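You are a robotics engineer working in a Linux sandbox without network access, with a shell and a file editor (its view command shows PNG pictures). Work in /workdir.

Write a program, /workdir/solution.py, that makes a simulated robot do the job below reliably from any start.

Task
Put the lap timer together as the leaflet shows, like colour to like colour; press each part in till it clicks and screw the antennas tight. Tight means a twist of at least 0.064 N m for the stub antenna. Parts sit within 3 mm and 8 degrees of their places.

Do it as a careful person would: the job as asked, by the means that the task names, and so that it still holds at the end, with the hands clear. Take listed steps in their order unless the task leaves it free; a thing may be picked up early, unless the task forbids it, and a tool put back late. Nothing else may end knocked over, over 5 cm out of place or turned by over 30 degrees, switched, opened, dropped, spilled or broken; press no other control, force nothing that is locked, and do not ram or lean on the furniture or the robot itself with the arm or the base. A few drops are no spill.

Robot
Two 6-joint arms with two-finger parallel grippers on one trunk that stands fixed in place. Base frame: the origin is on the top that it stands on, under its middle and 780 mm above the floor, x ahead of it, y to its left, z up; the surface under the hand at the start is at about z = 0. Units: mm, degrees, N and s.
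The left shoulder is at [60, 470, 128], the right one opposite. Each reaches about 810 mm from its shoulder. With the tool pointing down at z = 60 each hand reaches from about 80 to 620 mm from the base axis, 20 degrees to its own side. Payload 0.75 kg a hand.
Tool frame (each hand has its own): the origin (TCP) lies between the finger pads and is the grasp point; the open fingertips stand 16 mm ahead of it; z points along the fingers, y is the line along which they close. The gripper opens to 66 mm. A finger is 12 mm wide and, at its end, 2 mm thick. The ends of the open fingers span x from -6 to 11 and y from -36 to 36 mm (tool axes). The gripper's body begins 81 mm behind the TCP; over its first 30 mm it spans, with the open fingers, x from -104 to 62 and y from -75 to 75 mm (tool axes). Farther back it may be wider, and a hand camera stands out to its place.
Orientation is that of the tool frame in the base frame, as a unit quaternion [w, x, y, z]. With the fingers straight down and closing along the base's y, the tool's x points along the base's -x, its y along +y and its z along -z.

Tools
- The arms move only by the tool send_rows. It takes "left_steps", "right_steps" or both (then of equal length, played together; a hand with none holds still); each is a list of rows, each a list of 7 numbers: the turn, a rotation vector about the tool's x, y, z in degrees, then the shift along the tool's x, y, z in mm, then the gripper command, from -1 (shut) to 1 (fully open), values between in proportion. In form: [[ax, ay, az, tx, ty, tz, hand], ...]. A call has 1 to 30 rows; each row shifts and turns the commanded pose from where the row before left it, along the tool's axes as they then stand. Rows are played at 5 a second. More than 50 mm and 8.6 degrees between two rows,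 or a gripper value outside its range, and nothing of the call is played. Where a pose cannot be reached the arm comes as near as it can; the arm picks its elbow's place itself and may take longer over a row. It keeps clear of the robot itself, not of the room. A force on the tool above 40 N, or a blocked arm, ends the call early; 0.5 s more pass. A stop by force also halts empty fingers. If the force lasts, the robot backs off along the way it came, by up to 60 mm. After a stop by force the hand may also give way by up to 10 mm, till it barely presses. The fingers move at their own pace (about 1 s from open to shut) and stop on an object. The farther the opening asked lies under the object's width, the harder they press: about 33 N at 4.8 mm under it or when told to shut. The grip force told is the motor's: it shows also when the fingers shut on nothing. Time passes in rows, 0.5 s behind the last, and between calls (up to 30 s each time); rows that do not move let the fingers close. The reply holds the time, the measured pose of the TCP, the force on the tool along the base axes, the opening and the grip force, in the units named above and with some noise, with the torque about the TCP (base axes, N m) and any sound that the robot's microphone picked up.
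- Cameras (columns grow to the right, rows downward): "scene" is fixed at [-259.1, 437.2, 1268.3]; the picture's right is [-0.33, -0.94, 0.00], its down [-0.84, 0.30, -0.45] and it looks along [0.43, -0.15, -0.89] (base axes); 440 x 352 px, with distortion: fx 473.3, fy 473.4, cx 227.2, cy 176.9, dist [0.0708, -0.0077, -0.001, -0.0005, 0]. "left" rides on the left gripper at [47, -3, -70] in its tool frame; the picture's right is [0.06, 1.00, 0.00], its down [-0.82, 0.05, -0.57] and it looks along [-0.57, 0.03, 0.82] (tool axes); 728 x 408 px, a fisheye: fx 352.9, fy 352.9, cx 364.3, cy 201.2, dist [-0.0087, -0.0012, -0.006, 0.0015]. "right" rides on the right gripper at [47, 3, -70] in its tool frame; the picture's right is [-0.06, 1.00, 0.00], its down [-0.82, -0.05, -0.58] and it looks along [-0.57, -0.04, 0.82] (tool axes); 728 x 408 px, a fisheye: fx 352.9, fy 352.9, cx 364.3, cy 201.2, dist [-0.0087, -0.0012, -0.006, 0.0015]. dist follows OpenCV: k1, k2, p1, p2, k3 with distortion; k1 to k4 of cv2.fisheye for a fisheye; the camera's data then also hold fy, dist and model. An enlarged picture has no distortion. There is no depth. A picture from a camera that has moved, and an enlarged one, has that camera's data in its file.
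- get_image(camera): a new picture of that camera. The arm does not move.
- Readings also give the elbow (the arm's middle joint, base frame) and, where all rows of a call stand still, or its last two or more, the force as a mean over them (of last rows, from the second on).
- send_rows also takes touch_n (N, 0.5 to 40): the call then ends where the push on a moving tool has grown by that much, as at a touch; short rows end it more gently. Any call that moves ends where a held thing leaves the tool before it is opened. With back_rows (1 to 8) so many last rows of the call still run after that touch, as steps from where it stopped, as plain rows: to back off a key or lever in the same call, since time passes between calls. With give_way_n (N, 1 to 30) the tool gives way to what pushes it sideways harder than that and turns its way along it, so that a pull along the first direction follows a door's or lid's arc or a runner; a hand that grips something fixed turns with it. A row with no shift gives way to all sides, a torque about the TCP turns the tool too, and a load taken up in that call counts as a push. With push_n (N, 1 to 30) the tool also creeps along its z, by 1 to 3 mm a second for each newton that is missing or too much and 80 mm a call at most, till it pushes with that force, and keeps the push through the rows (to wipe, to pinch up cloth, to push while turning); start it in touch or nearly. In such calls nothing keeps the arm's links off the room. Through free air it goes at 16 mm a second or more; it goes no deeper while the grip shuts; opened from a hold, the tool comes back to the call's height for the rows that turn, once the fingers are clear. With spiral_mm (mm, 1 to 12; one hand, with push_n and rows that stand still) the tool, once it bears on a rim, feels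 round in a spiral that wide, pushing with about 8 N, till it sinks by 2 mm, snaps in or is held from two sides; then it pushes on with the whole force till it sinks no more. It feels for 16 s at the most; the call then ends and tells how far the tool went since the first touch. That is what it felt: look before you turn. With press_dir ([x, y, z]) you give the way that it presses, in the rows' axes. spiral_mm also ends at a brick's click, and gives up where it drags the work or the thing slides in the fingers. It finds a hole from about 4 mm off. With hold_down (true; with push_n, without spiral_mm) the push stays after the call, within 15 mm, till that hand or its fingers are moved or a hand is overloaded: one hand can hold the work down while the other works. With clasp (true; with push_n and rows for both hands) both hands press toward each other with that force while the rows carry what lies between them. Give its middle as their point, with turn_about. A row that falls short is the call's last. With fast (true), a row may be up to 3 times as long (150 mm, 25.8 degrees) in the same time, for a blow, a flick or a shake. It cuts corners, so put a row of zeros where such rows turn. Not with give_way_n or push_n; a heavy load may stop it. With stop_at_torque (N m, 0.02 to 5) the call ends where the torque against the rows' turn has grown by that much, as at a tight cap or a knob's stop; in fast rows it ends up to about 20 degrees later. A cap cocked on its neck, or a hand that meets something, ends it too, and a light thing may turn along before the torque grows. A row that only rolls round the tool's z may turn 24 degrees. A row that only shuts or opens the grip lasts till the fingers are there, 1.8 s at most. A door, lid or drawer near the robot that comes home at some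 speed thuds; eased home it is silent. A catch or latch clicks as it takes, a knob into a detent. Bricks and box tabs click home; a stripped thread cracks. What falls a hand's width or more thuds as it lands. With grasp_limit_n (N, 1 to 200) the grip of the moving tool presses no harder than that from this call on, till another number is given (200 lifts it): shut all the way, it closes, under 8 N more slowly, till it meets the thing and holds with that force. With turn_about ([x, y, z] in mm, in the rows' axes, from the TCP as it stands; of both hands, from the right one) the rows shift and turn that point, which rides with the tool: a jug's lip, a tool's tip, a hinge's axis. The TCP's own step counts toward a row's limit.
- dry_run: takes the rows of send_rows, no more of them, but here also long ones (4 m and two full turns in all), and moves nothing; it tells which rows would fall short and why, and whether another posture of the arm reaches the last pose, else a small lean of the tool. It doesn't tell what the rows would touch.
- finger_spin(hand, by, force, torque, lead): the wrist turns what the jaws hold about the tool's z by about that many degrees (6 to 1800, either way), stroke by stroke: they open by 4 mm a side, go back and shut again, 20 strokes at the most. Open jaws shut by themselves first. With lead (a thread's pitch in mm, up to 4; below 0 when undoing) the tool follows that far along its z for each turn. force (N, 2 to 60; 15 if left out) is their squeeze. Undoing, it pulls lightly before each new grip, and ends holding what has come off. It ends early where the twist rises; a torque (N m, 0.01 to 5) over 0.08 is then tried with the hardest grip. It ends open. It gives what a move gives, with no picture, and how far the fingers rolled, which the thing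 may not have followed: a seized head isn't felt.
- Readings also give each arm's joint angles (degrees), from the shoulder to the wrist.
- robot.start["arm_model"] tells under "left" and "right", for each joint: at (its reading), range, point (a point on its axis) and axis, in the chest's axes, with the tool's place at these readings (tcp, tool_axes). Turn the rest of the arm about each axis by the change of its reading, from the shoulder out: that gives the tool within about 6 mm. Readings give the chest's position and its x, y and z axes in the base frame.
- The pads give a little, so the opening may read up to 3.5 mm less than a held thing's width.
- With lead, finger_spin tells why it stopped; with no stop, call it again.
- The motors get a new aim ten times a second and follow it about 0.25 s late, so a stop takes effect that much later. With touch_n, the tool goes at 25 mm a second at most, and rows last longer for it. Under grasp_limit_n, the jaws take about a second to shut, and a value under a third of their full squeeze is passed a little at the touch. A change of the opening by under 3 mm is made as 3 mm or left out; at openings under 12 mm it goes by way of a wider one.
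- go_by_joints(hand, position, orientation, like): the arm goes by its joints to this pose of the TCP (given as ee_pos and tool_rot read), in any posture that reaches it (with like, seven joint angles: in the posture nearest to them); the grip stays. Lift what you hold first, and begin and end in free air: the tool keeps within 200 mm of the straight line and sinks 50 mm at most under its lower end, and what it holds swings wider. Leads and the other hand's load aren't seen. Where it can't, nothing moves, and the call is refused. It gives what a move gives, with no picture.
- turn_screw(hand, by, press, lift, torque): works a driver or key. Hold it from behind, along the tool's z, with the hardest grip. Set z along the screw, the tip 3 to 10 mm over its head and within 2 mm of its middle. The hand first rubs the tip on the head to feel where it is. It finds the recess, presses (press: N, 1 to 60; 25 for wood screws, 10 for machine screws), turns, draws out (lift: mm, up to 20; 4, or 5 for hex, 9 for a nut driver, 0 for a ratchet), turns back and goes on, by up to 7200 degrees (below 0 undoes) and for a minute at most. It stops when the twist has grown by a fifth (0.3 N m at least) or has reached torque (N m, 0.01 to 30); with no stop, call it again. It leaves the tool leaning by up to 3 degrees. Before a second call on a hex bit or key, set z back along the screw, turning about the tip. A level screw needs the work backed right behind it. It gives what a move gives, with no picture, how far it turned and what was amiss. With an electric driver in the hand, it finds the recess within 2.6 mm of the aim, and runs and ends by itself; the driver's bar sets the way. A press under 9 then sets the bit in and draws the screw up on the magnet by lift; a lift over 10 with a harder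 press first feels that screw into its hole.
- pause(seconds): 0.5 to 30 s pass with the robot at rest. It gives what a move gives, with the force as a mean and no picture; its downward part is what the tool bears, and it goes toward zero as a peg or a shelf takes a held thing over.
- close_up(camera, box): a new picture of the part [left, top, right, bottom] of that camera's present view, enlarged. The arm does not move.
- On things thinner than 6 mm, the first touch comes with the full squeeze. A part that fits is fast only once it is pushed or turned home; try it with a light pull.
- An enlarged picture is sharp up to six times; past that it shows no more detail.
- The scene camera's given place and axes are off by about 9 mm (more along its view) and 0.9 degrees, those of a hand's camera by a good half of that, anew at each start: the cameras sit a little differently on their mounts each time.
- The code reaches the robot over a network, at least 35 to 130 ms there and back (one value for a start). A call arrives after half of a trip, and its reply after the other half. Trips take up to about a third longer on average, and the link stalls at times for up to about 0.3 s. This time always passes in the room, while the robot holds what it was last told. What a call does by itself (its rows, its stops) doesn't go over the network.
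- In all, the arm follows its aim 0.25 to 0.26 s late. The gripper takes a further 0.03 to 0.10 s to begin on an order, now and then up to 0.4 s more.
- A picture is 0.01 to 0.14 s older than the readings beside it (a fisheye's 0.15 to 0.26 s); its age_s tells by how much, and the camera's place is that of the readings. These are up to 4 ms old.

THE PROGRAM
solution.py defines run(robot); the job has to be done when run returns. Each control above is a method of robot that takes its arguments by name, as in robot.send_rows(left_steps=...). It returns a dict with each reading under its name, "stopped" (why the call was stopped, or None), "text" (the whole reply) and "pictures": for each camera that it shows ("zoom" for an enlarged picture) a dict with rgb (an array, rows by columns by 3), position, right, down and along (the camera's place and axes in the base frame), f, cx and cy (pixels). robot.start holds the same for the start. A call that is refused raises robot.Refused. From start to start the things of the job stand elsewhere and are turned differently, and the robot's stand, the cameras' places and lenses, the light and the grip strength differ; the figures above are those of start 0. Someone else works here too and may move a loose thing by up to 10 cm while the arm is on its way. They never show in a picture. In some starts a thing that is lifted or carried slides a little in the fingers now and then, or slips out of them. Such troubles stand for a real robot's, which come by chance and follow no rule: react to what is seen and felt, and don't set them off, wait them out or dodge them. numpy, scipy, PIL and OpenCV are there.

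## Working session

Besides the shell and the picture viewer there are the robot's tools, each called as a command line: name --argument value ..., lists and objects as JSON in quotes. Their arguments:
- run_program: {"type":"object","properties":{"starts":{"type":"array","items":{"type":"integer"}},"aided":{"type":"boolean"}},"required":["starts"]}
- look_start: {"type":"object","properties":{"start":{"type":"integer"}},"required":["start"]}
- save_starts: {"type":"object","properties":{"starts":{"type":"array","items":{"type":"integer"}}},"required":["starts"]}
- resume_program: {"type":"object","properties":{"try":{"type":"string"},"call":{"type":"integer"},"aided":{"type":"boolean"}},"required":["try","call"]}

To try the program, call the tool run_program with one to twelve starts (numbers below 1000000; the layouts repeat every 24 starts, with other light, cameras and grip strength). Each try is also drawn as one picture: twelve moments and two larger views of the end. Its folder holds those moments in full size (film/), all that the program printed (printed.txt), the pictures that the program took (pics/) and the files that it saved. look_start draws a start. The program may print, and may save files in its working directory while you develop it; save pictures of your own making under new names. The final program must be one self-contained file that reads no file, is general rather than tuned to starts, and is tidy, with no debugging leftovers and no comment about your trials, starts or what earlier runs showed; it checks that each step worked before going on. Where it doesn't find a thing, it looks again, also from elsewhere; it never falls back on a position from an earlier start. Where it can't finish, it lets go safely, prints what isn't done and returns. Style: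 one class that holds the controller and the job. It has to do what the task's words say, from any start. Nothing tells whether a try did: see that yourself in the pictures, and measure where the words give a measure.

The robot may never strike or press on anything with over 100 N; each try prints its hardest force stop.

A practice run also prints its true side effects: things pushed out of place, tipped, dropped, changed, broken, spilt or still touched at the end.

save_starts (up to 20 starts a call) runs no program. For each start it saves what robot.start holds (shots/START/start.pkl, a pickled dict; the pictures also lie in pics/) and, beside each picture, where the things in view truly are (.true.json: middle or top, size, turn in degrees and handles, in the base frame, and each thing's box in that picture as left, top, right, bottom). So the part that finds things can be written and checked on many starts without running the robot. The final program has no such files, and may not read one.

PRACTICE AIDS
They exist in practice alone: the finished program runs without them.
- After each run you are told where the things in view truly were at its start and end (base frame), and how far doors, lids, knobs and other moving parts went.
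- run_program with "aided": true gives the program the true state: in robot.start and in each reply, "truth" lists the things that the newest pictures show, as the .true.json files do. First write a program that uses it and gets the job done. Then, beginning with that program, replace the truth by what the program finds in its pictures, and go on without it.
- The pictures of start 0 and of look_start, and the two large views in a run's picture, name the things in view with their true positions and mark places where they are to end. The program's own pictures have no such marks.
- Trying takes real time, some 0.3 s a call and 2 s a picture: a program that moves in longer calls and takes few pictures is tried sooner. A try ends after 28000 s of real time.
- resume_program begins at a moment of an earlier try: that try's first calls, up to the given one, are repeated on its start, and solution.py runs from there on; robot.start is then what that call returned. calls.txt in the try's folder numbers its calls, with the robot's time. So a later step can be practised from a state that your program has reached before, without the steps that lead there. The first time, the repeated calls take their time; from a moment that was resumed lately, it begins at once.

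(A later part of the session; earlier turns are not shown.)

```bash
cd /workdir/dev; sed -n 361,702p p3_job.py
```

```text
        """Place a wall or the leaflet where its probe points best fall on pale and on wooden parts of the pictures."""
        probes, signs = np.array(pale + wood, float), np.r_[np.ones(len(pale)), -np.ones(len(wood))]
        spots, maps, scores = np.array(list(product(xs, ys, [0]))), [paleness(view) for view in views], []
        for yaw in yaws:
            points = spots[:, None] + apply(spin(yaw), probes)
            scores.append(sum(sample(image, project(view, apply(inv(view.camera), points)), cv2.BORDER_CONSTANT) @ signs
                              for view, image in zip(views, maps)))
        turn, spot = np.unravel_index(np.argmax(scores), np.shape(scores))
        item.pose = frame(spots[spot], (0, 0, yaws[turn]))
        self.room.append(item)

    def map_room(self, views):
        offsets, along = (5, 12, 25), range(-300, 301, 30)
        face, desk = [(0, y, z) for y in along for z in offsets], [(-x, y, 0) for y in along for x in offsets]
        self.add_pale_face(views, wall(), face, desk, [350], range(580, 900, 3), range(86, 95))
        face = [(0.506 * z, y, z) for y in np.linspace(-205, 205, 11) for z in (3, 9, 30)]
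        desk = [(-x, y, 0) for y in np.linspace(-205, 205, 11) for x in (4, 10, 18)]
        for side, z, offset in product((-1, 1), (4, 25, 50), (5, 14)):
            face.append((0.506 * z, side * (210 - offset), z))
            desk.append((0.506 * z, side * (210 + offset), z))
        self.add_pale_face(views, leaflet(), face, desk, range(340, 600, 5), range(0, 480, 8), range(-24, 25, 2))

    def overview(self):
        """A wide picture, levelled on the base and the rack where it shows them."""
        view = self.look(WIDE)
        for holder in (self.base, self.rack):
            if holder.pose is None:
                self.spot(view, holder)
            else:
                self.locate(view, holder, 25, 0.6)
        return view

    def survey(self):
        views, calibrated = [], False
        for pose in SURVEY:
            self.move(pose)
            calibrated = calibrated or self.calibrate_mount()
            views.append(self.overview())
        self.map_room(views)
        for part in self.parts:
            if part.pose is None:
                score, pose = max((self.seek(view, part) for view in views), key=lambda result: result[0])
                if score > 0.55:
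                    self.put(part, pose)

    def find(self, item):
        """Look for a thing around the place where it was last seen, then all over the desk."""
        last = item.last_seen
        places = [] if last is None else [(*last[:2, 3], yaw) for yaw in (0, 70, -70)]
        places += [(x, y, 0) for x, y in ((300, 290), (200, 160), (300, 30), (450, 60), (400, 230), (300, 460), (190, 300))]
        if not self.held:
            self.grip = 1.0
        for x, y, yaw in places:
            poses = [backed(frame((x, y, 0), (a, b, 0)) @ spin(yaw + turn) @ DOWN, 200)
                     for a, b, turn in product((0, -15, 15, 30), (0, -15, 15, -30, 30), (0, -35))]
            slant = [0.01 * angle(pose[:3, 2], -UP) ** 2 for pose in poses]
            self.travel(poses[np.argmin(self.crowding(poses, 66, 18, self.burden()) + slant)])
            view = self.overview()
            if item.pose is not None or self.spot(view, item):
                return
        raise RuntimeError(f"the {item.name} was not found")

    # Taking parts

    def strain(self, part, tools, width):
        """A cost for each tool pose at a part or its place: lack of room there and on the way in, and slant."""
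        slant = angle(np.array(tools)[:, :3, 2], -UP)
        costs = [self.crowding([backed(tool, back) for tool in tools], width, 5, but=[part]) for back in (0, 45)]
        return costs[0] + 0.3 * costs[1] + 0.03 * slant ** 2 + np.where(slant > 56, np.inf, 0)

    def choose_grip(self, part):
        """The grip that best suits both the place where a part lies and the place where it goes."""
        pose, choices = self.pose_of(part), []
        for grip in part.grips:
            opening = min(66, part.opening + 2 * abs(grip.shift))
            tools = [pose @ turn @ grip.open for turn in part.turns]
            costs = self.strain(part, tools, opening) + [60 * sum(norm(gap(t, old)) < 15 for old in part.tried) for t in tools]
            placing = self.strain(part, [self.base.pose @ part.seat @ turn @ grip.shut for turn in part.turns], part.size + 5)
            tool = inv(pose) @ tools[costs.argmin()]
            choices.append(SimpleNamespace(cost=costs.min() + placing.min() + grip.cost, opening=opening, open=tool,
                                           shut=tool @ inv(grip.open) @ grip.shut))
        best = min(choices, key=lambda choice: choice.cost)
        if np.isinf(best.cost):
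            self.lose(part)
            raise RuntimeError(f"the {part.name} lies so that it cannot be gripped")
        return best

    def sight(self, part, search):
        """Take a close look at a part that is about to be gripped."""
        view, deviations = self.look(), np.array([10, 10, 4, 4, 4, 8]) * (1 if search > 25 else 0.4)
        if part.on is not None:
            self.confirm(view, part.on, search)
            deviations, search = (1.5, 1.5, 1, 0.7, 0.7, 2), 0
        pose = self.pose_of(part)
        found = self.refit(view, part, pose, leeway(pose, frame(apply(pose, part.key[1])), deviations), search)
        if found.score < 0.45:
            self.lose(part)
            raise RuntimeError(f"the {part.name} is not where it was")
        self.put(part, found.pose, part.on)

    def reach_round(self, part, grip):
        """Bring the open fingers round a part, by sight; gives the shift and turn that they are still off by."""
        self.move(backed(self.pose_of(part) @ grip, 24), 12)
        self.sight(part, 20)
        self.move(backed(self.pose_of(part) @ grip, 5), 12)
        for _ in range(3):
            self.settle(self.pose_of(part) @ grip, 0.8)
            self.sight(part, 20)
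            miss = twist(inv(self.tool) @ self.pose_of(part) @ grip)
            if norm(miss[:3]) < 1.5:
                break
        part.tried.append(self.pose_of(part) @ grip)
        if norm(miss[:3]) > 3.5:
            raise RuntimeError(f"the hand did not get to the {part.name}")
        return miss

    def pick(self, part):
        grip = self.choose_grip(part)
        self.grip = grip.opening / 33 - 1
        self.travel(backed(self.pose_of(part) @ grip.open, 55 if part.on else 85))
        if part.on is None:
            self.lose(part)
            if not self.spot(self.look(), part, 0.55):
                raise RuntimeError(f"the {part.name} is not where it was")
            grip = self.choose_grip(part)
            self.grip = grip.opening / 33 - 1
            self.travel(backed(part.pose @ grip.open, 55))
        self.sight(part, 70)
        miss = self.reach_round(part, grip.open)
        self.set_grip(0)
        if abs(self.width + 1.3 - part.size) > 3:
            self.set_grip(grip.opening)
            raise RuntimeError(f"the fingers missed the {part.name}")
        self.hold = frame((miss[0], 0, miss[2]), (0, miss[4], 0)) @ inv(grip.shut)
        self.put(part, self.tool @ self.hold, self.hand)
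        self.move(lifted(self.tool, 25), 8, 0)

    def check_hold(self, view):
        """Measure how the part sits in the fingers. A slide is believed where it fits the picture clearly better."""
        def refit(drop, swing, search, deviations=(2, 0.7, 2, 1.5, 5, 2)):
            hold = PINCH @ frame((0, 0, drop), (0, swing, 0)) @ inv(PINCH) @ self.hold
            return self.refit(view, part, self.tool @ hold, leeway(hold, PINCH, deviations), search)

        part = self.held
        found = refit(0, 0, 0, (0.5, 0.3, 0.5, 0.6, 0.7, 0.6))
        if found.count < 40:
            part.pose = self.hold
            return True
        best = found
        for enough, *starts in SLIDES:
            if best.score < enough:
                best = max([best, *(refit(*start) for start in product(*starts))], key=lambda f: f.score * f.count)
        drop = apply(inv(self.tool) @ best.pose @ inv(self.hold), PINCH[:3, 3])[2] - PINCH[2, 3]
        if best.score > 0.5 and best.score * best.count > (1.06 if drop > 2 else 1.25) * found.score * found.count:
            found, self.hold = best, inv(self.tool) @ best.pose
        if found.score > 0.35:
            self.put(part, found.pose, self.hand)
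        return found.score > 0.35

    def let_go(self, part):
        self.set_grip(part.size + 6)
        self.move(backed(self.tool, 20), 8, 0)
        self.move(backed(self.tool, 30))

    def set_down(self):
        """Lay the held part on a free spot of the desk."""
        part = self.held
        radius = norm(apply(inv(PINCH) @ part.pose, part.model.points), axis=1).max()
        ring = np.vstack([lathe(0, 0, [(r, 10)], 12) for r in np.linspace(0, radius + 10, 4)])
        tools = [frame((x, y, 30)) @ DOWN for x, y in product(range(190, 420, 20), range(60, 560, 20))]
        costs = self.crowding(tools, 66, 10, ring) + [0.01 * norm(gap(tool, self.tool)[:2]) for tool in tools]
        self.travel(lifted(tools[costs.argmin()], min(radius, 70)))
        self.send(self.rows(self.line(self.read, lifted(self.read, 19 - self.tool[2, 3]), 6)), touch_n=4)
        self.lose(part)
        self.let_go(part)

    # Fitting parts

    def mouth(self):
        return self.base.pose @ lifted(self.held.seat, self.held.entry)

    def over(self, turn, step):
        """The tool's pose that holds the part, turned as it will sit, a step away from the mouth of its seat."""
        return self.mouth() @ step @ turn @ inv(self.held.pose)

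    def gauge(self, search):
        """Look at the held part and the base together; gives the part's offset from the mouth of its seat."""
        part = self.held
        view = self.look(part.box)
        self.confirm(view, self.base, search)
        if not self.check_hold(view):
            self.set_down()
            raise RuntimeError(f"the {part.name} has shifted in the fingers")
        return (inv(self.mouth()) @ self.pose_of(part))[:3, 3]

    def line_up(self, part):
        """Bring the held part close over its seat; gives the turn in which it will sit."""
        costs = self.strain(part, [self.over(turn, frame()) for turn in part.turns], part.size + 5)
        if costs.min() > 2000:
            self.set_down()
            raise RuntimeError(f"the {part.name} cannot be fitted as it is held")
        turn = part.turns[costs.argmin()]
        self.travel(self.over(turn, frame(part.stations[0])))
        self.gauge(80)
        for station in part.stations[1:]:
            self.settle(self.over(turn, frame(station)), 2)
            self.gauge(0)
        return turn

    def enter(self, part, turn):
        """Lower the held part lightly into the mouth of its seat; where it lands on the rim, lift it and aim anew."""
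        for x, y in AIMS:
            first, *others = [self.over(turn, frame((x, y, 0)) @ step) for step in part.path]
            self.settle(first, 0.45)
            for pose in others:
                self.move(pose, 1.5, touching=True)
            miss = self.gauge(0)
            if -2 < miss[2] < -0.4 and norm(miss[:2]) < 1.2:
                self.move(lifted(self.tool, -3), 1.5, touching=True)
                miss = self.gauge(0)
            if miss[2] < -2 and norm(miss[:2]) < 2.5:
                return
        self.move(lifted(self.tool, 15), 5)
        raise RuntimeError(f"the {part.name} did not go into its place")

    def push(self, force):
        """Press downward with a force. The soft arm yields outward under load, so the press is aimed a little inward."""
        way = -UP - 0.3 * apply(spin(self.bearing(self.read)), (1, 0, 0))
        self.send([[0.0, 0.0, 0.0, *(1.2 * way @ self.tool[:3, :3]).tolist(), self.grip]] * 30, touch_n=force)
        self.check_grip()

    def check_seat(self, part):
        """Look at a part that the hand has left on the base; gives how far it is from its seat."""
        view = self.look(part.box)
        self.locate(view, self.base, 20)
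        pose = self.pose_of(part)
        found = self.refit(view, part, pose, leeway(pose, pose, (0.4, 0.4, 1, 2, 2, 2)), 12)
        if found.score > 0.5:
            self.put(part, found.pose, self.base)
        return norm(part.pose[:3, 3] - part.seat[:3, 3])

    def press_in(self, part):
        turn = self.line_up(part)
        self.clicked = False
        self.enter(part, turn)
        for force in (part.push, 30):
            if not self.clicked:
                self.push(force)
        if not self.clicked:
            self.move(lifted(self.tool, part.entry + 10), 5)
            raise RuntimeError(f"the {part.name} did not click")
        self.put(part, self.base.pose @ part.seat @ turn, self.base)
        part.done = True
        self.let_go(part)
        self.check_seat(part)

    def set_on_post(self, part):
        """Set an antenna on its post and start it on the thread."""
        turn = self.line_up(part)
        self.enter(part, turn)
        self.push(4)
        row = [*(-8 * part.pose[:3, 2]).tolist(), 0.0, 0.0, 0.0, self.grip]
        self.send([row] * 6, turn_about=part.pose[:3, 3].tolist(), stop_at_torque=0.06)
        self.put(part, lifted(self.base.pose @ part.seat @ turn, 2.5), self.base)
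        self.let_go(part)

    def roll(self, degrees, step, **options):
        """Turn the hand about its own axis; gives how far it turned."""
        count, before = int(abs(degrees) / step) + 1, self.reply["left_joint angles"][6]
        self.send([[0.0, 0.0, degrees / count, 0.0, 0.0, 0.0, self.grip]] * count, **options)
        return before - self.reply["left_joint angles"][6]

    def stroke(self, part, span, step, force, torque):
        """Take a new grip on an antenna and turn it; gives how far, and whether the twist rose to the torque."""
        self.roll(self.reply["left_joint angles"][6] - span / 2, 23)
        self.set_grip(0, force)
        if abs(self.width + 1 - part.size) > 4:
            self.set_grip(part.opening)
            self.lose(part)
            raise RuntimeError("the antenna left its post")
        turned = self.roll(span, step, stop_at_torque=torque)
        stiff = "torque" in (self.reply["stopped"] or "")
        self.set_grip(part.size + 9)
        return turned, stiff

    def screw_tight(self, part):
        grip = inv(part.pose) @ frame(part.pose[:3, 3], (0, 0, self.bearing(self.pose_of(part)))) @ part.grips[0].shut
        self.grip = (part.size + 9) / 33 - 1
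        self.travel(backed(self.pose_of(part) @ grip, 40))
        self.sight(part, 30)
        self.reach_round(part, grip)
        total, tight = 0, False
        while not tight and total < 2000:
            turned, stiff = self.stroke(part, 220, 12, 18, 0.05)
            total += turned
            tight = stiff and self.stroke(part, 40, 2, 28, 0.09)[1]
        self.put(part, self.base.pose @ part.seat, self.base)
        self.let_go(part)
        if not tight or self.check_seat(part) > 2.5:
            raise RuntimeError("the antenna did not come tight")
        part.done = True

    # The whole job

    def install(self, part):
        for holder in (self.base, part.on):
            if holder is not None and holder is not self.hand and holder.pose is None:
                self.find(holder)
        if part.pose is None:
            self.find(part)
        if part.on is not self.base:
            if self.held is not part:
                self.pick(part)
            self.set_on_post(part) if part.threaded else self.press_in(part)
        if part.threaded:
            self.screw_tight(part)

    def withdraw(self):
        if self.held:
            self.set_down()
        self.travel(SURVEY[0])

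    def attempt(self, step, *arguments):
        """Try a step; where it goes wrong, say so and take the empty hand out of the way."""
        try:
            step(*arguments)
            return True
        except (RuntimeError, self.robot.Refused) as trouble:
            print(f"Trouble: {trouble}.")
            if not self.held and self.tool[2, 3] < 150:
                self.send(self.rows(self.line(self.read, backed(self.read, 45), 12)))
            return False

    def run(self):
        self.park_right_arm()
        if any(self.attempt(self.survey) for _ in range(2)):
            for part in self.parts:
                if not any(self.attempt(self.install, part) or part.done for _ in range(6)):
                    break
        any(self.attempt(self.withdraw) for _ in range(2))
        left = [part.name for part in self.parts if not part.done]
        print("Not fitted: " + ", ".join(left) + "." if left else "The lap timer is put together.")
```

```bash
cd /workdir/dev; cat dbg.py x2.py x4.py b.sh l.sh brief.sh ed.py off.py show.py; nproc; free -g; ls /workdir; ls /workdir/tries 2>/dev/null | tail -20
```

```text
import pickle,time as _time,traceback
np.set_printoptions(precision=1,suppress=True,linewidth=200)
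_KNOWN=('time','left_mean','hardest','stops so','left_ee','left_tool','left_force','left_torque','left_width','left_grip','left_joint ','left_elbow','right','chest','left joints allow')
_out=open('dbg.txt','w',buffering=1)
def say(*a): print(*a,file=_out)
_fit=fit; _last=[None]; _all=[]
def fit(*a,**k):
    _last[0]=_fit(*a,**k); _all.append(_last[0]); return _last[0]
class Spy:
    def __init__(s,r): s.r=r; s.start=r.start; s.Refused=r.Refused; s.n=0; s.pic=None
    def __getattr__(s,k):
        def f(**kw):
            s.n+=1; o=getattr(s.r,k)(**kw)
            if k=='close_up': s.pic=o['pictures']['zoom']
            elif k not in('dry_run','get_image'):
                e=[l for l in o['text'].split('\n') if not l.startswith(_KNOWN)]
                if e: say('   ! call',s.n,str(e).replace('; the commanded pose is now the measured one','').replace('the left tool went since the first touch','went').replace(' (left hand)','').replace("the force on the tool changed by as much as was asked; the commanded pose now lies on the row's line, as far along as the tool got",'touch').replace('it sank and bears again, or is held from two sides','sank'))
            return o
        return f
class D(LapTimerJob):
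    def __init__(s,robot,run=None,call=0):
        import os
        s.log=[]; s.touch=False; spy=Spy(robot)
        if run:
            p='/workdir/runs/'+run+'/start.pkl'
            spy.start=pickle.load(open(p if os.path.exists(p) else '/workdir/shots/%s/start.pkl'%run.split('start')[1],'rb'))
        pickle.dump(dict(spy.start),open('start.pkl','wb'))
        super().__init__(spy)
        if run: s.take_readings(robot.start); s.resume(run,call)
    def state(s,t=''):
        r=s.reply; say('  ',t,'#%d'%s.robot.n,'t',r['time'],'tool',twist(s.tool@DOWN),'F',r.get('left_mean force',r['left_force']),'T',r['left_torque'],'w',r['left_width'],'elb',r['left_elbow'][1])
    def look(s,box=NEAR):
        v=super().look(box); p=dict(s.robot.pic); p['rgb']=cv2.imencode('.jpg',p['rgb'][...,::-1],[1,97])[1]
        s.log.append(dict(pic=p,hold=s.hold,call=s.robot.n,read=s.read,lean=s.lean,rise=s.rise,mount=s.mount,gain=s.gain,width=s.width,q=s.reply['left_joint angles'],
            things=[(t.name,s.pose_of(t),'hand' if t.on is s.hand else t.on and t.on.name) for t in [s.base,s.rack,*s.parts,*s.room]]))
        return v
    def calibrate_mount(s):
        o=super().calibrate_mount(); say('mount %.2f'%_last[0].score,twist(s.mount@inv(s.nominal_mount))); return o
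    def locate(s,v,h,*a,**k):
        o=super().locate(v,h,*a,**k); say('    p%d'%(len(s.log)-1),h.name,'%.2f %d'%(_last[0].score,_last[0].count),twist(h.pose)[[0,1,5]],'lean',s.lean[:2],'rise %.1f'%s.rise,'' if o else 'FAILED'); return o
    def seek(s,v,i):
        t=_time.time(); o=super().seek(v,i); say('    p%d seek'%(len(s.log)-1),i.name,'%.2f'%o[0],None if o[1] is None else twist(o[1]),'%.0fs'%(_time.time()-t)); return o
    def sight(s,p,*a):
        try: super().sight(p,*a)
        finally: say('    p%d sight'%(len(s.log)-1),'%.2f %d'%(_last[0].score,_last[0].count),None if p.pose is None else twist(p.pose))
    def check_hold(s,v):
        h=s.hold; del _all[:]; o=super().check_hold(v); s.hs='%.2f %.2f/%d'%(_all[0].score,max(f.score for f in _all),len(_all))+(' SLID'+str(twist(inv(PINCH)@s.hold@inv(h)@PINCH)) if s.hold is not h else '')
        if not o: say('       held',s.hs,'FAILED')
        return o
    def check_seat(s,p):
        o=super().check_seat(p); say('    seat %.2f %d'%(_last[0].score,_last[0].count),twist(p.pose),'off %.1f'%o); return o
    def stroke(s,*a):
        o=super().stroke(*a); say('    stroke',a[1:],'%.0f'%o[0],o[1],'w',s.sw,'T',s.st,twist(s.tool@DOWN)[:5]); return o
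    def roll(s,*a,**k):
        o=super().roll(*a,**k); s.st=s.reply['left_torque']; s.sw=s.width; return o
    def move(s,g,*a,**k):
        if k.get('touching') and not s.touch: say('      peck from',(inv(s.mouth())@s.pose_of(s.held))[:3,3],'#%d'%s.robot.n)
        s.touch=k.get('touching')
        return super().move(g,*a,**k)
    def set_down(s):
        say('SET DOWN'); super().set_down()
    def gauge(s,*a,**k):
        o=super().gauge(*a,**k); h=s.held; say('       held',s.hs,twist(DOWN@h.pose),'miss',o); return o
    def choose_grip(s,p,*a,**k):
        t=_time.time(); g=super().choose_grip(p,*a,**k); say('   grip cost %.0f'%g.cost,'tool',twist(s.pose_of(p)@g.open@DOWN),'open',g.opening,'%.1fs'%(_time.time()-t)); return g
    def travel(s,g,*a,**k):
        t=_time.time(); o=super().travel(g,*a,**k); s.state('travelled %.0fs'%(_time.time()-t)); return o
    def set_grip(s,w,force=200):
        super().set_grip(w,force)
        if w==0 and force==200: s.state('grip'); 
    def push(s,*a,**k):
        s.state('before'); o=super().push(*a,**k); s.state('pushed'); return o
    def install(s,p):
        say('=====',p.name,'#%d'%s.robot.n,'p%d'%len(s.log))
        try: return super().install(p)
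        except RuntimeError as e: say('TROUBLE',e); raise
    def survey(s):
        super().survey(); say('room',[twist(t.pose)[[0,1,5]] for t in s.room[1:]])
    def truth(s,name):
        return [(t['centre'],t['yaw'],t['tilt'],t['foot_top_z']) for t in s.robot.get_image(camera='left').get('truth',[]) if name in t['name']]
    def go(s,f):
        try: f()
        except Exception: say(traceback.format_exc()); print(traceback.format_exc()[-150:])
        finally: pickle.dump(s.log,open('log.pkl','wb'))
    def resume(s,run,call):
        log=pickle.load(open('/workdir/runs/'+run+'/log.pkl','rb')); k=max(i for i,l in enumerate(log) if l['call']<=call); l=log[k]; n=log[min(k+1,len(log)-1)]
        s.robot.n=call; s.lean,s.rise,s.mount,s.gain,s.hold=n['lean'],n['rise'],l['mount'],l['gain'],n['hold']; s.levels=[(s.read[:3,3],s.lean,s.rise)]
        s.room+=[wall(),leaflet()]; now=s.read; s.read=n['read']
        for it,(name,p,on) in zip([s.base,s.rack,*s.parts,*s.room],n['things']):
            s.put(it,p,dict(hand=s.hand,base=s.base,rack=s.rack).get(on) if p is not None else None); it.done=on=='base' and not it.threaded
        s.read=now; s.grip=-1.0 if s.held else s.width/33-1
def run(robot):
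    j=D(robot); j.go(j.run)
def run(robot):
    j=D(robot,'026_start3',417)
    def f():
        for part in j.parts:
            if not part.done: j.install(part)
    j.go(f)
#!/bin/bash
cd /workdir/dev; cat p1_vision.py p2_models.py p3_job.py dbg.py $1 > ../solution.py; python3 -m py_compile ../solution.py && echo built
#!/bin/bash
grep -v '^  File\|^ *[a-z~]*\^\|~~\|^Traceback\|^    \(try\|return\|self\|raise\|if \|o=\|t=\|say\|turn\)' /workdir/runs/$1*/dbg.txt | tr -s ' ' | sed 's/\[ /[/g; s/ \]/]/g' | cut -c1-${2:-170}
#!/bin/bash
# brief.sh DIR: one line per part
awk '/^=====/{printf "\n%s %s %s %s:",$2,$3,$4,$5} /peck from/{gsub(/.*from/,""); gsub(/#.*/,""); gsub(/ +/," "); printf " P%s",$0; pk=1; next} pk&&/held/{h=$2; gsub(/.*miss/,""); gsub(/ +/," "); printf "->%s(%s)",$0,h; pk=0} /SLID/{printf " SLID"} /snap/{printf " snap"} /FAILED/{printf " F"} /    seat/{gsub(/ +/," "); printf "%s",$0} /TROUBLE/{printf " %s",$0} /stroke/{n=$0; sub(/.*\) /,"",n); sub(/ w .*/,"",n); sub(/ False/,"",n); sub(/ True/,"T",n); printf " %s",n} /SET DOWN/{printf " SETDOWN"} /Traceback/{printf " CRASH"} /limit|blocked|leant|left the tool|slip|thud|crack/{printf " [%s]",substr($0,4,90)}' $1/dbg.txt; echo
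def sub(f,a,b):
    s=open(f).read(); assert s.count(a)==1,(a,s.count(a)); open(f,'w').write(s.replace(a,b))
def method(name,text,f='p3_job.py'):
    """replace a whole method (or function when text is not indented)"""
    import re
    s=open(f).read(); ind='    ' if text.startswith('    ') or not text else ''
    m=re.search(r'^'+ind+r'def '+name+r'\(.*?(?=\n\n+'+ind+r'[^ \n]|\n\n\n|\Z)',s,re.S|re.M); assert m,name
    open(f,'w').write(s[:m.start()]+text.rstrip('\n')+s[m.end():] if text else s[:m.start()]+s[m.end()+2:])
"""offline harness: replays recorded survey pictures"""
import sys,pickle,json,glob,time
sys.path.insert(0,'/workdir')
from mont import mont
exec(''.join(open('/workdir/dev/'+f).read() for f in('p1_vision.py','p2_models.py','p3_job.py')))
np.set_printoptions(precision=1,suppress=True,linewidth=170)
def truth(n):
    T=json.load(open(glob.glob('/workdir/shots/%d/pics/*scene*.true.json'%(n%24))[0])); return T if isinstance(T,list) else T.get('things',T)
def picture(l): return dict(rgb=l['rgb'],right=l['told'][:3,0],down=l['told'][:3,1],along=l['told'][:3,2],position=l['told'][:3,3],f=l['f'],cx=l['centre'][0],cy=l['centre'][1])
class Fake:
    def __init__(s,n,log): s.start=pickle.load(open('/workdir/shots/%d/start.pkl'%n,'rb')); s.log=log; s.queue=[]
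    def close_up(s,camera,box): return dict(pictures=dict(zoom=picture(s.log[s.queue.pop(0)])))
def overlay(view,rgb,items,box=None,s=1,gain=1.3):
    x,y,w,h=box or (0,0,*view.size)
    im=cv2.resize(cv2.convertScaleAbs(rgb[y:y+h,x:x+w,::-1],alpha=gain),None,fx=s,fy=s,interpolation=cv2.INTER_CUBIC)
    for k,(M,p) in enumerate(items):
        m=outline(view,M,p,[t for i,t in enumerate(items) if i!=k])
        for q in (project(view,apply(p,m.points))-(x,y)+0.5)*s-0.5: cv2.circle(im,(int(q[0]*8),int(q[1]*8)),6,(255,255,0),-1,cv2.LINE_AA,3)
    return im
_logs={}
def getlog(run):
    if run not in _logs: _logs[run]=pickle.load(open(glob.glob('/workdir/runs/'+run+'*/log.pkl')[0],'rb'))
    return _logs[run]
def restore(run,i,state=None):
    """job, view, rgb as they were at look i (things as believed at look `state`)"""
    log=getlog(run); l=log[i]; j=LapTimerJob(Fake(0,[]))
    j.read,j.lean,j.rise,j.mount,j.gain,j.width=l['read'],l['lean'],l['rise'],l['mount'],l['gain'],l['width']
    j.hold=l.get('hold'); j.levels=[(j.read[:3,3],j.lean,j.rise)]; j.reply=dict(j.reply); j.reply['left_joint angles']=l['q']
    T=log[i if state is None else state]['things']; items=[j.base,j.rack,*j.parts,*j.room]
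    if len(T)>len(items): j.room+=[wall(),leaflet()]; items=[j.base,j.rack,*j.parts,*j.room]
    for it,(n,p,on) in zip(items,T):
        on=dict(hand=j.hand,base=j.base,rack=j.rack).get(on)
        j.put(it,p,on if p is not None else None)
    rgb=np.ascontiguousarray(cv2.imdecode(l['pic']['rgb'],1)[...,::-1]); v=make_view(dict(l['pic'],rgb=rgb),j.gain)
    v.camera,v.fingers=j.tool@j.mount,shape(finger_solids(j.width)); return j,v,rgb
def draw(j,v,rgb,items,box=None,s=1,gain=1.3,label=''):
    x,y,w,h=box or (0,0,*v.size)
    im=cv2.resize(cv2.convertScaleAbs(rgb[y:y+h,x:x+w,::-1],alpha=gain),None,fx=s,fy=s,interpolation=cv2.INTER_CUBIC if s>=1 else cv2.INTER_AREA)
    for it in items:
        p=inv(v.camera)@j.pose_of(it); m=outline(v,j.whole(it),p,j.backdrop(v,it)); px=project(v,apply(p,m.points))
        if not len(px): continue
        o,st=match(v,m,px,2)
        for q,good in zip((px-(x,y)+0.5)*s-0.5,(st>0.5)&(abs(o)<1.5)): cv2.circle(im,(int(q[0]*8),int(q[1]*8)),6,(255,255,0) if good else (255,0,255),-1,cv2.LINE_AA,3)
    cv2.putText(im,label,(3,14),0,0.5,(0,255,255),1); return im
def sheet(ims,c=2):
    H=max(i.shape[0] for i in ims); W=max(i.shape[1] for i in ims); c=min(c,len(ims)); ims=list(ims)
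    while len(ims)%c: ims.append(ims[0]*0)
    ims=[np.pad(i,((0,H-i.shape[0]),(0,W-i.shape[1]),(0,0))) for i in ims]
    cv2.imwrite('/workdir/v/a.png',np.vstack([np.hstack(ims[k:k+c]) for k in range(0,len(ims),c)]))
"""show.py RUN p1 p2 ... [-s scale] [-c cols] [-b x y w h] [-raw]: logged looks with the believed outlines (state at the next look)"""
from off import *
import argparse
A=argparse.ArgumentParser(); A.add_argument('run'); A.add_argument('p',type=int,nargs='+'); A.add_argument('-s',type=float,default=0.5); A.add_argument('-c',type=int,default=4)
A.add_argument('-b',type=int,nargs=4); A.add_argument('-raw',action='store_true'); a=A.parse_args()
log=pickle.load(open(glob.glob('/workdir/runs/'+a.run+'*/log.pkl')[0],'rb'))
ims=[]
for i in a.p:
    l=log[i]; rgb=cv2.imdecode(l['pic']['rgb'],1)[...,::-1]
    x,y,w,h=a.b or (0,0,rgb.shape[1],rgb.shape[0])
    im=cv2.resize(cv2.convertScaleAbs(rgb[y:y+h,x:x+w,::-1],alpha=1.3),None,fx=a.s,fy=a.s,interpolation=cv2.INTER_AREA if a.s<1 else cv2.INTER_CUBIC)
    if not a.raw:
        for pts,col in l.get('drawn',[]):
            for q in (pts-(x,y)+0.5)*a.s-0.5: cv2.circle(im,(int(q[0]*8),int(q[1]*8)),4,col,-1,cv2.LINE_AA,3)
    cv2.putText(im,'p%d'%i,(3,14),0,0.5,(0,255,255),1); ims.append(im)
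H=max(i.shape[0] for i in ims); W=max(i.shape[1] for i in ims)
while len(ims)%min(a.c,len(ims)): ims.append(ims[0]*0)
ims=[np.pad(i,((0,H-i.shape[0]),(0,W-i.shape[1]),(0,0))) for i in ims]; c=min(a.c,len(ims))
cv2.imwrite('/workdir/v/a.png',np.vstack([np.hstack(ims[k:k+c]) for k in range(0,len(ims),c)])); print(rgb.shape)
2
               total        used        free      shared  buff/cache   available
Mem:               3           0           3           0           0           3
Swap:              0           0           0
__pycache__
dev
mont.py
pics
runs
shots
solution.py
start0
t_list.py
v
```

```bash
cd /workdir; ls runs | tail -12; ls runs/033_start36; cat runs/033_start36/printed.txt; dev/l.sh 033_start36 | sed -n '/===== hood/,$p' | head -90
```

```text
025_start3
026_start3
027_start3
028_start3
029_start3
030_start3
031_start3
032_start3
033_start24
033_start31
033_start36
033_start46
calls.txt
dbg.txt
film
film.png
log.pkl
pics
printed.txt
solution.py
start.pkl
Trouble: the rack is not where it was.
Trouble: the rack is not where it was.
Trouble: the rack is not where it was.
Trouble: the rack is not where it was.
Trouble: the rack is not where it was.
Trouble: the rack is not where it was.
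Not fitted: antenna, antenna, antenna, antenna.
===== hood #265 p75
 grip cost 2 tool [228.8 494.9 67.5 0.6 0. 86.7] open 40 0.6s
 travelled 8s #266 t 354.0 tool [227. 491.3 147.5 -0.9 2.3 86.9] F [-1.97, -0.62, -3.51] T [-0.02, -0.2, 0.0] w 39.8 elb 455.9
 p75 seek hood 0.81 [232.5 493.7 -0.5 -0.2 0. -3.8] 0s
 grip cost 2 tool [232.7 494.9 65.5 -0.1 0.2 86.2] open 40 0.6s
 travelled 2s #268 t 356.7 tool [233.2 496. 122.7 -0.4 -0. 86.2] F [0.64, 0.32, 2.75] T [-0.11, 0.18, 0.02] w 39.8 elb 458.0
 p76 sight 0.90 804 [233.4 498.9 -0.3 -0.1 -0.1 -4.]
 p77 sight 0.88 797 [233.3 498.2 -0.1 -0.3 -0. -4.3]
 p78 sight 0.87 728 [233.2 497.5 0.3 -0.6 -0.2 -4.5]
 grip #276 t 364.3 tool [233.8 499.4 65.4 -0. -0.1 85.7] F [1.28, 1.03, 3.5] T [-0.06, 0.05, -0.03] w 15.4 elb 461.0
 travelled 14s #281 t 376.0 tool [187.1 301.3 136.1 0.7 -0.8 -88.2] F [3.43, -4.05, 0.59] T [0.23, 0.07, -0.06] w 15.4 elb 525.0
 p79 base 0.77 267 [296. 307.8 2.3] lean [-2.2 -1.2] rise 1.2 
 held 0.67 0.91/13 SLID[-0.1 -0.2 -0.3 1.2 -4.6 -0.8] [4.1 -1.3 -65. 2.4 -4.3 -89.1] miss [-92.6 -6.2 53.2]
 p80 base 0.00 0 [296. 307.8 2.3] lean [-2.3 -1.8] rise 0.3 
 held 0.92 0.94/5 [4.1 -1.3 -65.1 2.5 -4.2 -89.2] miss [-0.7 -0.6 49.3]
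 p81 base 0.00 0 [296. 307.8 2.3] lean [-1.1 -2.5] rise 2.7 
 held 0.93 0.94/5 [4.1 -1.2 -65.1 2.5 -4.2 -89.2] miss [1.9 -0.4 26.2]
 p82 base 0.41 59 [296. 307.8 2.3] lean [-1.1 -2.5] rise 2.7 FAILED
 p82 seek base 0.00 None 0s
 p82 base 0.41 59 [298. 306.6 2.1] lean [-1.3 -1.9] rise 1.9 
 held 0.92 0.94/5 [4. -1.2 -65.1 2.5 -4.1 -89.2] miss [-5.4 2.1 5.6]
 peck from [-3.3 -2.2 7.4] #295
 p83 base 0.53 66 [298. 306.6 2.1] lean [-1.3 -1.9] rise 1.9 FAILED
 p83 seek base 0.00 None 0s
 p83 base 0.53 66 [298.1 304.5 2.] lean [-1.2 -1.8] rise 2.0 
 held 0.93 0.93/1 [3.8 -0.1 -65. 3.1 -3.1 -89.2] miss [-2.3 -0.9 -3.]
 before #299 t 401.3 tool [277.5 301.4 78.6 4.3 2.9 -88.7] F [-9.0, 2.1, 13.4] T [0.19, -0.07, 0.09] w 15.4 elb 448.1
 ! call 300 ['heard: snap', 'stopped in row 13: the force on the tool passed its limit at 46 N (the readings are from after the stop)']
 pushed #301 t 406.3 tool [275.1 301.1 74.7 4. 1.9 -88.8] F [-0.79, 0.71, -2.77] T [-0.24, -0.1, 0.01] w 15.4 elb 449.0
 p84 base 0.89 359 [295. 303.2 2.3] lean [-2. -1.5] rise 0.3 
 seat 0.91 880 [-17.2 0. 10.6 -0.4 -0.1 179.9] off 0.1
===== antenna #305 p85
 grip cost 0 tool [352.8 146.2 72.5 0. 0. -50.] open 34 0.1s
 travelled 3s #306 t 413.1 tool [351.5 145.9 134.8 -0.4 -0.9 -50.4] F [-4.41, 5.11, -1.65] T [-0.1, -0.2, -0.05] w 34.2 elb 360.0
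 p85 rack 0.34 237 [267.6 84.4 -5.] lean [-2.2 -1.7] rise -0.1 FAILED
 p85 seek rack 0.61 [231.9 129.2 -2.8 -5.3 0.6 56.2] 2s
 p85 sight 0.15 481 [79.5 69. 4.5 0. 0. 0.]
TROUBLE the rack is not where it was
===== antenna #308 p86
 travelled 2s #309 t 418.8 tool [266.3 83.2 203.9 -0.2 -0.6 -35.2] F [-1.14, 1.74, -3.61] T [-0.22, -0.06, -0.01] w 66.1 elb 342.9
 p86 base 0.90 257 [285.3 301.3 3.1] lean [-1.9 -2.2] rise 1.0 
 p86 seek rack 0.61 [263. 85.4 1.7 0.3 -0.7 -1.3] 7s
 p86 rack 0.63 715 [263. 84.8 -1.3] lean [-1.9 -2.2] rise 0.6 
 grip cost 0 tool [344. 152. 72.5 0. 0. -46.3] open 34 0.1s
 travelled 9s #311 t 428.4 tool [344.6 151.4 134.7 -0.4 -0.2 -45.6] F [2.19, -2.54, 2.25] T [0.17, 0.07, 0.0] w 33.9 elb 364.9
 p87 rack 0.21 250 [263. 84.8 -1.3] lean [-2.2 -1.7] rise -0.1 FAILED
 p87 seek rack 0.29 [234. 129. 1.2 -4.3 -0.5 57.1] 2s
 p87 rack 0.21 250 [263. 84.8 -1.3] lean [-2.2 -1.7] rise -0.1 FAILED
 p87 sight 0.21 250 [79.5 69. 4.5 0. 0. 0.]
TROUBLE the rack is not where it was
===== antenna #313 p88
 travelled 2s #314 t 434.6 tool [260.8 85.8 206. -0.7 -1.3 -35.6] F [-1.94, 2.91, -3.78] T [-0.2, -0.03, -0.04] w 66.1 elb 348.0
 p88 base 0.90 265 [284.8 301.7 3.2] lean [-1.8 -2.3] rise 0.7 
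 p88 seek rack 0.64 [263.1 86.1 1.4 0.6 -0.7 -1.1] 4s
 p88 rack 0.63 709 [262.9 85.2 -1.2] lean [-1.9 -2.3] rise 0.5 
 grip cost 0 tool [343.7 152.6 72.5 0. 0. -46.2] open 34 0.1s
 travelled 8s #316 t 441.2 tool [345.3 150. 136.6 -0.4 0. -45.8] F [0.86, -0.65, 3.17] T [0.19, 0.08, -0.01] w 33.9 elb 363.9
 p89 rack 0.20 259 [262.9 85.2 -1.2] lean [-2.2 -1.7] rise -0.1 FAILED
 p89 seek rack 0.27 [229.5 150.8 -3.7 -5.3 -0.1 44.4] 2s
 p89 rack 0.20 259 [262.9 85.2 -1.2] lean [-2.2 -1.7] rise -0.1 FAILED
 p89 sight 0.20 259 [79.5 69. 4.5 0. 0. 0.]
TROUBLE the rack is not where it was
===== antenna #318 p90
 travelled 3s #319 t 447.1 tool [260.2 85.2 204.7 -0.5 -1.5 -35.2] F [-1.51, 2.35, -3.85] T [-0.21, -0.04, -0.02] w 66.1 elb 347.1
 p90 base 0.88 270 [285.6 301.3 3.2] lean [-1.8 -2.3] rise 0.6 
 p90 seek rack 0.64 [263.6 85.7 1.7 0.4 -1.1 -1.2] 4s
 p90 rack 0.64 708 [263.2 84.9 -1.3] lean [-1.8 -2.3] rise 0.3 
 grip cost 0 tool [344.2 152.2 72.5 0. 0. -46.3] open 34 0.1s
 travelled 7s #321 t 454.4 tool [345.4 150.6 136.1 -0.9 -0.1 -45.8] F [0.89, -0.54, 2.8] T [0.13, 0.13, 0.02] w 33.9 elb 365.0
 p91 rack 0.31 234 [263.2 84.9 -1.3] lean [-2.2 -1.7] rise -0.1 FAILED
 p91 seek rack 0.35 [233.9 130.9 -2.7 -6.4 -1.2 55.2] 1s
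 p91 rack 0.31 234 [263.2 84.9 -1.3] lean [-2.2 -1.7] rise -0.1 FAILED
 p91 sight 0.31 234 [79.5 69. 4.5 0. 0. 0.]
TROUBLE the rack is not where it was
===== antenna #323 p92
 travelled 3s #324 t 459.7 tool [260.1 84.9 206.5 -0.5 -1.4 -35.6] F [-2.17, 3.69, -3.75] T [-0.22, -0.02, 0.0] w 66.1 elb 347.0
 p92 base 0.90 265 [285.8 301.4 3.2] lean [-1.7 -2.4] rise 0.5 
 p92 seek rack 0.62 [263.9 86.1 1.7 0.6 -1.2 -1.2] 3s
 p92 rack 0.64 707 [263.6 85. -1.2] lean [-1.8 -2.3] rise 0.3 
 grip cost 0 tool [344.5 152.3 72.5 0. 0. -46.2] open 34 0.1s
 travelled 6s #326 t 465.5 tool [345.2 149.7 133.8 -0.5 0. -45.6] F [1.04, -1.1, 2.98] T [0.15, 0.1, 0.02] w 33.9 elb 362.9
 p93 rack 0.31 240 [263.6 85. -1.2] lean [-2.2 -1.7] rise -0.1 FAILED
 p93 seek rack 0.33 [229.4 170.9 -4. -6.2 -0.5 33.3] 2s
 p93 rack 0.31 240 [263.6 85. -1.2] lean [-2.2 -1.7] rise -0.1 FAILED
 p93 sight 0.31 240 [79.5 69. 4.5 0. 0. 0.]
TROUBLE the rack is not where it was
===== antenna #328 p94
 travelled 2s #329 t 471.2 tool [261.6 84.7 206. -0.6 -1.4 -35.7] F [-2.21, 3.15, -3.94] T [-0.19, -0.03, 0.01] w 66.1 elb 347.0
 p94 base 0.89 266 [284.9 301.6 3.4] lean [-1.7 -2.4] rise 0.4 
 p94 seek rack 0.64 [263.8 85.6 1.2 0.2 -0.9 -1.] 4s
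```

```bash
cd /workdir; dev/l.sh 033_start36 | sed -n '/===== beeper/,/===== hood/p' | head -90; ls runs/033_start36/film; cd dev; python3 show.py 033_start36 2 3 86 87 -raw -s 0.55 -c 2
```

```text
===== beeper #159 p46
 grip cost 19 tool [494.5 68.4 26.8 1.7 -11.7 15.] open 42 0.9s
 travelled 5s #160 t 211.3 tool [481.8 58.9 126.7 1. -12.5 15.] F [-3.87, 5.02, -0.75] T [-0.1, 0.02, -0.02] w 41.7 elb 262.0
 p46 seek beeper 0.88 [494.6 55.1 -4. 0.3 0.2 -1.8] 0s
 grip cost 19 tool [493.6 54.7 22. 1.7 -11.8 13.1] open 42 0.9s
 travelled 2s #162 t 214.0 tool [480.8 55.1 73.3 2.3 -11.8 13.3] F [1.7, -2.14, 2.5] T [0.08, 0.2, 0.01] w 41.7 elb 261.0
 p47 sight 0.98 150 [497.1 52.1 1.4 -0.2 -0.5 -1.8]
 p48 sight 0.99 179 [496.8 51.5 1.5 0.1 -0.7 -1.8]
 p49 sight 1.00 213 [496.2 50.9 1.5 0.2 -1.5 -1.8]
 grip #169 t 220.2 tool [495.4 51.7 23.3 1.7 -12.7 13.2] F [-7.24, 7.72, 0.57] T [-0.05, -0.12, -0.01] w 20.4 elb 256.9
 travelled 9s #173 t 227.2 tool [280.8 250.3 73.7 -5. -10.3 -42.2] F [0.37, -0.76, 3.07] T [0.19, 0.11, 0.01] w 20.4 elb 451.9
 p50 base 0.77 247 [290.1 301.2 2.] lean [-1.6 -1.8] rise 1.8 
 held 0.00 0.81/5 SLID[-1.5 0.1 -3.4 -0.1 -2. 0.] [-3.2 0.1 -21.7 -1.2 9.6 -15.] miss [4.4 0. 33.5]
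 p51 base 0.76 217 [290.1 301.2 1.8] lean [-1.5 -1.8] rise 2.0 
 held 1.00 1.00/1 [-3.2 0.1 -21.6 -1.2 9.6 -15.] miss [-0.3 -1.2 13.6]
 p52 base 0.70 218 [289.9 301.4 1.9] lean [-1.4 -1.7] rise 1.8 
 held 0.96 0.96/1 [-3.3 0.1 -21.5 -1.2 9.5 -15.] miss [0.1 -0.3 6.8]
 peck from [-0.2 -0.1 1.9] #179
 p53 base 0.71 212 [289.7 301.2 1.8] lean [-1.3 -1.7] rise 1.5 
 held 0.81 0.82/5 [-3.2 0.1 -21.6 -1.2 9.6 -15.] miss [0.7 0.1 -3.4]
 before #181 t 234.1 tool [278. 250.1 37.8 -3.6 -9.2 -43.2] F [0.4, -2.1, 4.5] T [0.18, 0.09, -0.03] w 20.4 elb 431.0
 ! call 182 ['heard: snap', "stopped in row 11: touch"]
 pushed #183 t 238.5 tool [277.2 249.6 33.1 -4.1 -10.2 -42.9] F [-1.49, 1.46, -1.37] T [-0.24, -0.15, 0.04] w 20.4 elb 429.9
 p54 base 0.77 280 [290.4 302. 2.1] lean [-1.6 -1.8] rise 1.8 
 seat 1.00 39 [-13.4 -51.1 10.9 0. 1.2 -60.] off 0.7
===== cell #187 p55
 grip cost 4 tool [291.3 131. 34.7 0.6 0.2 -93.9] open 40 0.3s
 travelled 3s #188 t 246.2 tool [291.7 129.5 123.3 -0. -0. -93.6] F [-3.14, 5.18, -1.61] T [-0.16, -0.17, -0.03] w 39.5 elb 362.0
 p55 seek cell 0.89 [285.2 132. 20.9 2.1 1.1 -2.3] 0s
 grip cost 16 tool [285.4 130.6 31.9 0.8 2.5 -92.3] open 40 0.4s
 travelled 1s #190 t 248.3 tool [285.3 125.9 88.6 0.9 2.1 -92.7] F [0.63, -0.94, 2.58] T [0.13, 0.18, 0.01] w 39.5 elb 347.0
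 p56 sight 0.91 346 [285.4 132.4 21.4 3. 1.1 -2.3]
 p57 sight 0.86 404 [285.1 132.4 22.5 2.8 1.1 -2.6]
 p58 sight 0.75 484 [284.6 132.5 22.8 2.2 1.1 -2.8]
 p59 sight 0.75 485 [284.6 132.8 22.7 2.2 1.1 -2.7]
 grip #204 t 261.8 tool [283.9 131. 33.1 0.8 2.3 -92.9] F [4.68, -6.97, -0.71] T [0.25, 0.06, -0.03] w 16.8 elb 333.1
 travelled 7s #208 t 268.0 tool [237.3 338.3 76.4 -0.4 0. -88.2] F [0.29, -0.98, 2.4] T [0.1, 0.21, 0.03] w 16.8 elb 488.2
 p60 base 0.62 217 [294.1 303.9 2.1] lean [-2.5 -1.9] rise 0.7 
 held 0.95 0.95/1 [-1.7 0.1 -10.4 0.4 0.4 89.9] miss [-2.5 -0.8 28.6]
 p61 base 0.61 194 [294. 303.1 2.] lean [-2.4 -1.8] rise 0.2 
 held 0.91 0.91/5 [-1.7 0. -10.3 0.7 0.7 90.] miss [0.2 0.4 14.3]
 p62 base 0.63 189 [293.5 303.3 1.9] lean [-2.3 -1.8] rise 0.2 
 held 0.88 0.88/5 [-1.7 0.1 -10.3 0.7 0.7 90.1] miss [0.7 1.1 7.4]
 peck from [-0.2 -2.5 3.9] #215
 p63 base 0.53 183 [293.5 303.3 1.9] lean [-2.3 -1.8] rise 0.2 FAILED
 p63 seek base 0.13 [274.9 360.4 0.3 -1.6 -1.4 -87.4] 1s
 p63 base 0.53 183 [293.2 302.9 1.8] lean [-2.2 -1.9] rise 0.2 
 held 0.85 0.85/5 [-1.9 0. -10.2 0.7 0.7 90.1] miss [0.6 1.1 -4.5]
 before #219 t 279.4 tool [240.9 340. 43.3 -0.9 -2.1 -88.5] F [-1.7, -1.8, -1.2] T [-0.24, -0.14, 0.03] w 16.8 elb 476.1
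 ! call 220 ['heard: snap', "stopped in row 20: touch"]
 pushed #221 t 286.8 tool [239.1 340.2 30.3 -0.7 -3.4 -88.5] F [0.24, -0.56, 0.26] T [-0.05, -0.06, 0.06] w 16.8 elb 471.0
 p64 base 0.63 274 [293.9 303.9 1.9] lean [-2. -1.7] rise 0.3 
 seat 0.98 266 [-51.4 39.5 24.2 2.5 -0. 0.] off 0.9
===== cell #225 p65
 grip cost 85 tool [297.2 -28.5 17.6 13.8 -10.2 -75.8] open 40 0.3s
 travelled 5s #226 t 294.9 tool [277.6 -34.2 104.5 14.1 -11.2 -75.7] F [-2.7, 9.98, -1.36] T [-0.22, 0.05, -0.06] w 39.8 elb 230.1
 p65 seek cell 0.94 [297.1 -31. 18.9 12.9 1.1 14.6] 0s
 grip cost 21 tool [295.8 -32.5 29.7 7.8 -4.8 -76.9] open 40 0.3s
 travelled 2s #228 t 297.0 tool [289. -34.5 84.3 8. -5. -76.4] F [-4.56, 12.37, -1.44] T [-0.15, -0.12, 0.04] w 39.8 elb 226.0
 p66 sight 0.95 333 [295.6 -29.8 18.4 14.8 1.3 14.8]
 p67 sight 0.97 398 [295.3 -29. 18.9 15.1 1.3 14.8]
 p68 sight 0.91 464 [294.8 -29. 19.5 15.3 1.4 14.8]
 p69 sight 0.91 453 [294.8 -29. 19.5 15.3 1.4 14.8]
 grip #241 t 309.3 tool [293.2 -31.5 33.8 9.4 -2.8 -77.] F [-0.47, 1.73, -0.81] T [-0.22, -0.01, 0.01] w 16.8 elb 217.9
 travelled 6s #244 t 314.7 tool [243.2 262.5 89.4 -10. -10.3 -88.] F [3.7, -3.86, -0.33] T [0.15, 0.03, -0.04] w 16.8 elb 477.0
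 p70 base 0.80 231 [290.7 303.4 1.7] lean [-1.2 -2.1] rise 2.6 
 held 0.86 0.87/5 [-1.7 0. -12.7 4.5 17. 90.5] miss [4.5 -1.7 39.9]
 p71 base 0.77 227 [289.9 302.8 1.6] lean [-1. -2.3] rise 2.6 
 held 0.83 0.85/5 [-1.6 -0. -13. 4.4 16.9 90.5] miss [3.1 -0.9 12.1]
 p72 base 0.67 215 [289.7 302.7 1.5] lean [-1. -2.4] rise 2.5 
 held 0.84 0.85/5 [-1.7 -0. -12.9 4.6 17.1 90.5] miss [-0.2 -0.1 6.2]
 peck from [0.4 -3. 5.2] #255
 p73 base 0.58 212 [289.7 302.7 1.5] lean [-1. -2.4] rise 2.5 FAILED
 p73 seek base 0.17 [276. 323.1 0.9 0.7 -1.1 1.2] 4s
 p73 base 0.58 212 [289.5 302.5 1.3] lean [-0.9 -2.4] rise 2.3 
 held 0.68 0.70/13 [-1.9 0. -12.7 4. 16.5 90.6] miss [0.1 1.8 -4.1]
 before #259 t 331.8 tool [238.8 265.5 46.2 -11.1 -11.6 -88.4] F [-3.2, -0.1, -1.0] T [-0.21, -0.13, 0.08] w 16.8 elb 461.0
 ! call 260 ['heard: snap', "stopped in row 20: touch"]
 pushed #261 t 342.4 tool [236.8 264.9 34.8 -11.3 -13.4 -88.3] F [-1.81, 1.41, 0.05] T [-0.26, -0.14, 0.06] w 16.8 elb 456.9
 p74 base 0.78 291 [290. 303.4 1.5] lean [-1.1 -2.5] rise 2.7 
 seat 0.98 232 [-51.4 -38.7 23.9 2. 8. 0.7] off 0.4
===== hood #265 p75
00_0s.png
01_34s.png
02_59s.png
03_82s.png
04_107s.png
05_136s.png
06_162s.png
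07_202s.png
08_252s.png
09_319s.png
10_401s.png
11_484s.png
(728, 728, 3)
```

View /workdir/v/a.png

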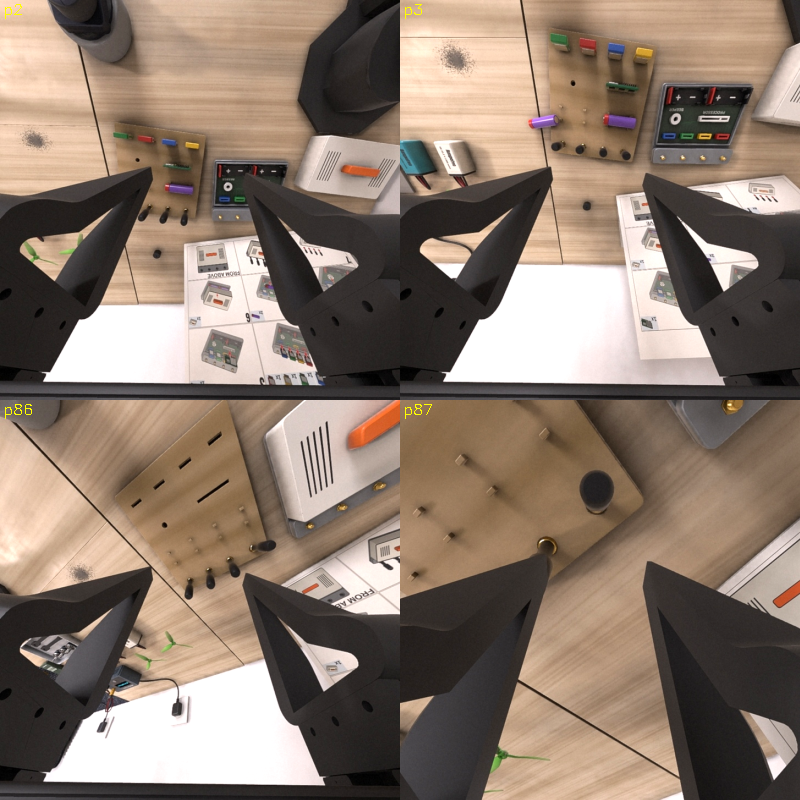

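```bash
cd /workdir/dev; python3 show.py 033_start36 46 47 55 56 59 60 65 66 -raw -s 0.4 -c 4
```

```text
(728, 728, 3)
```

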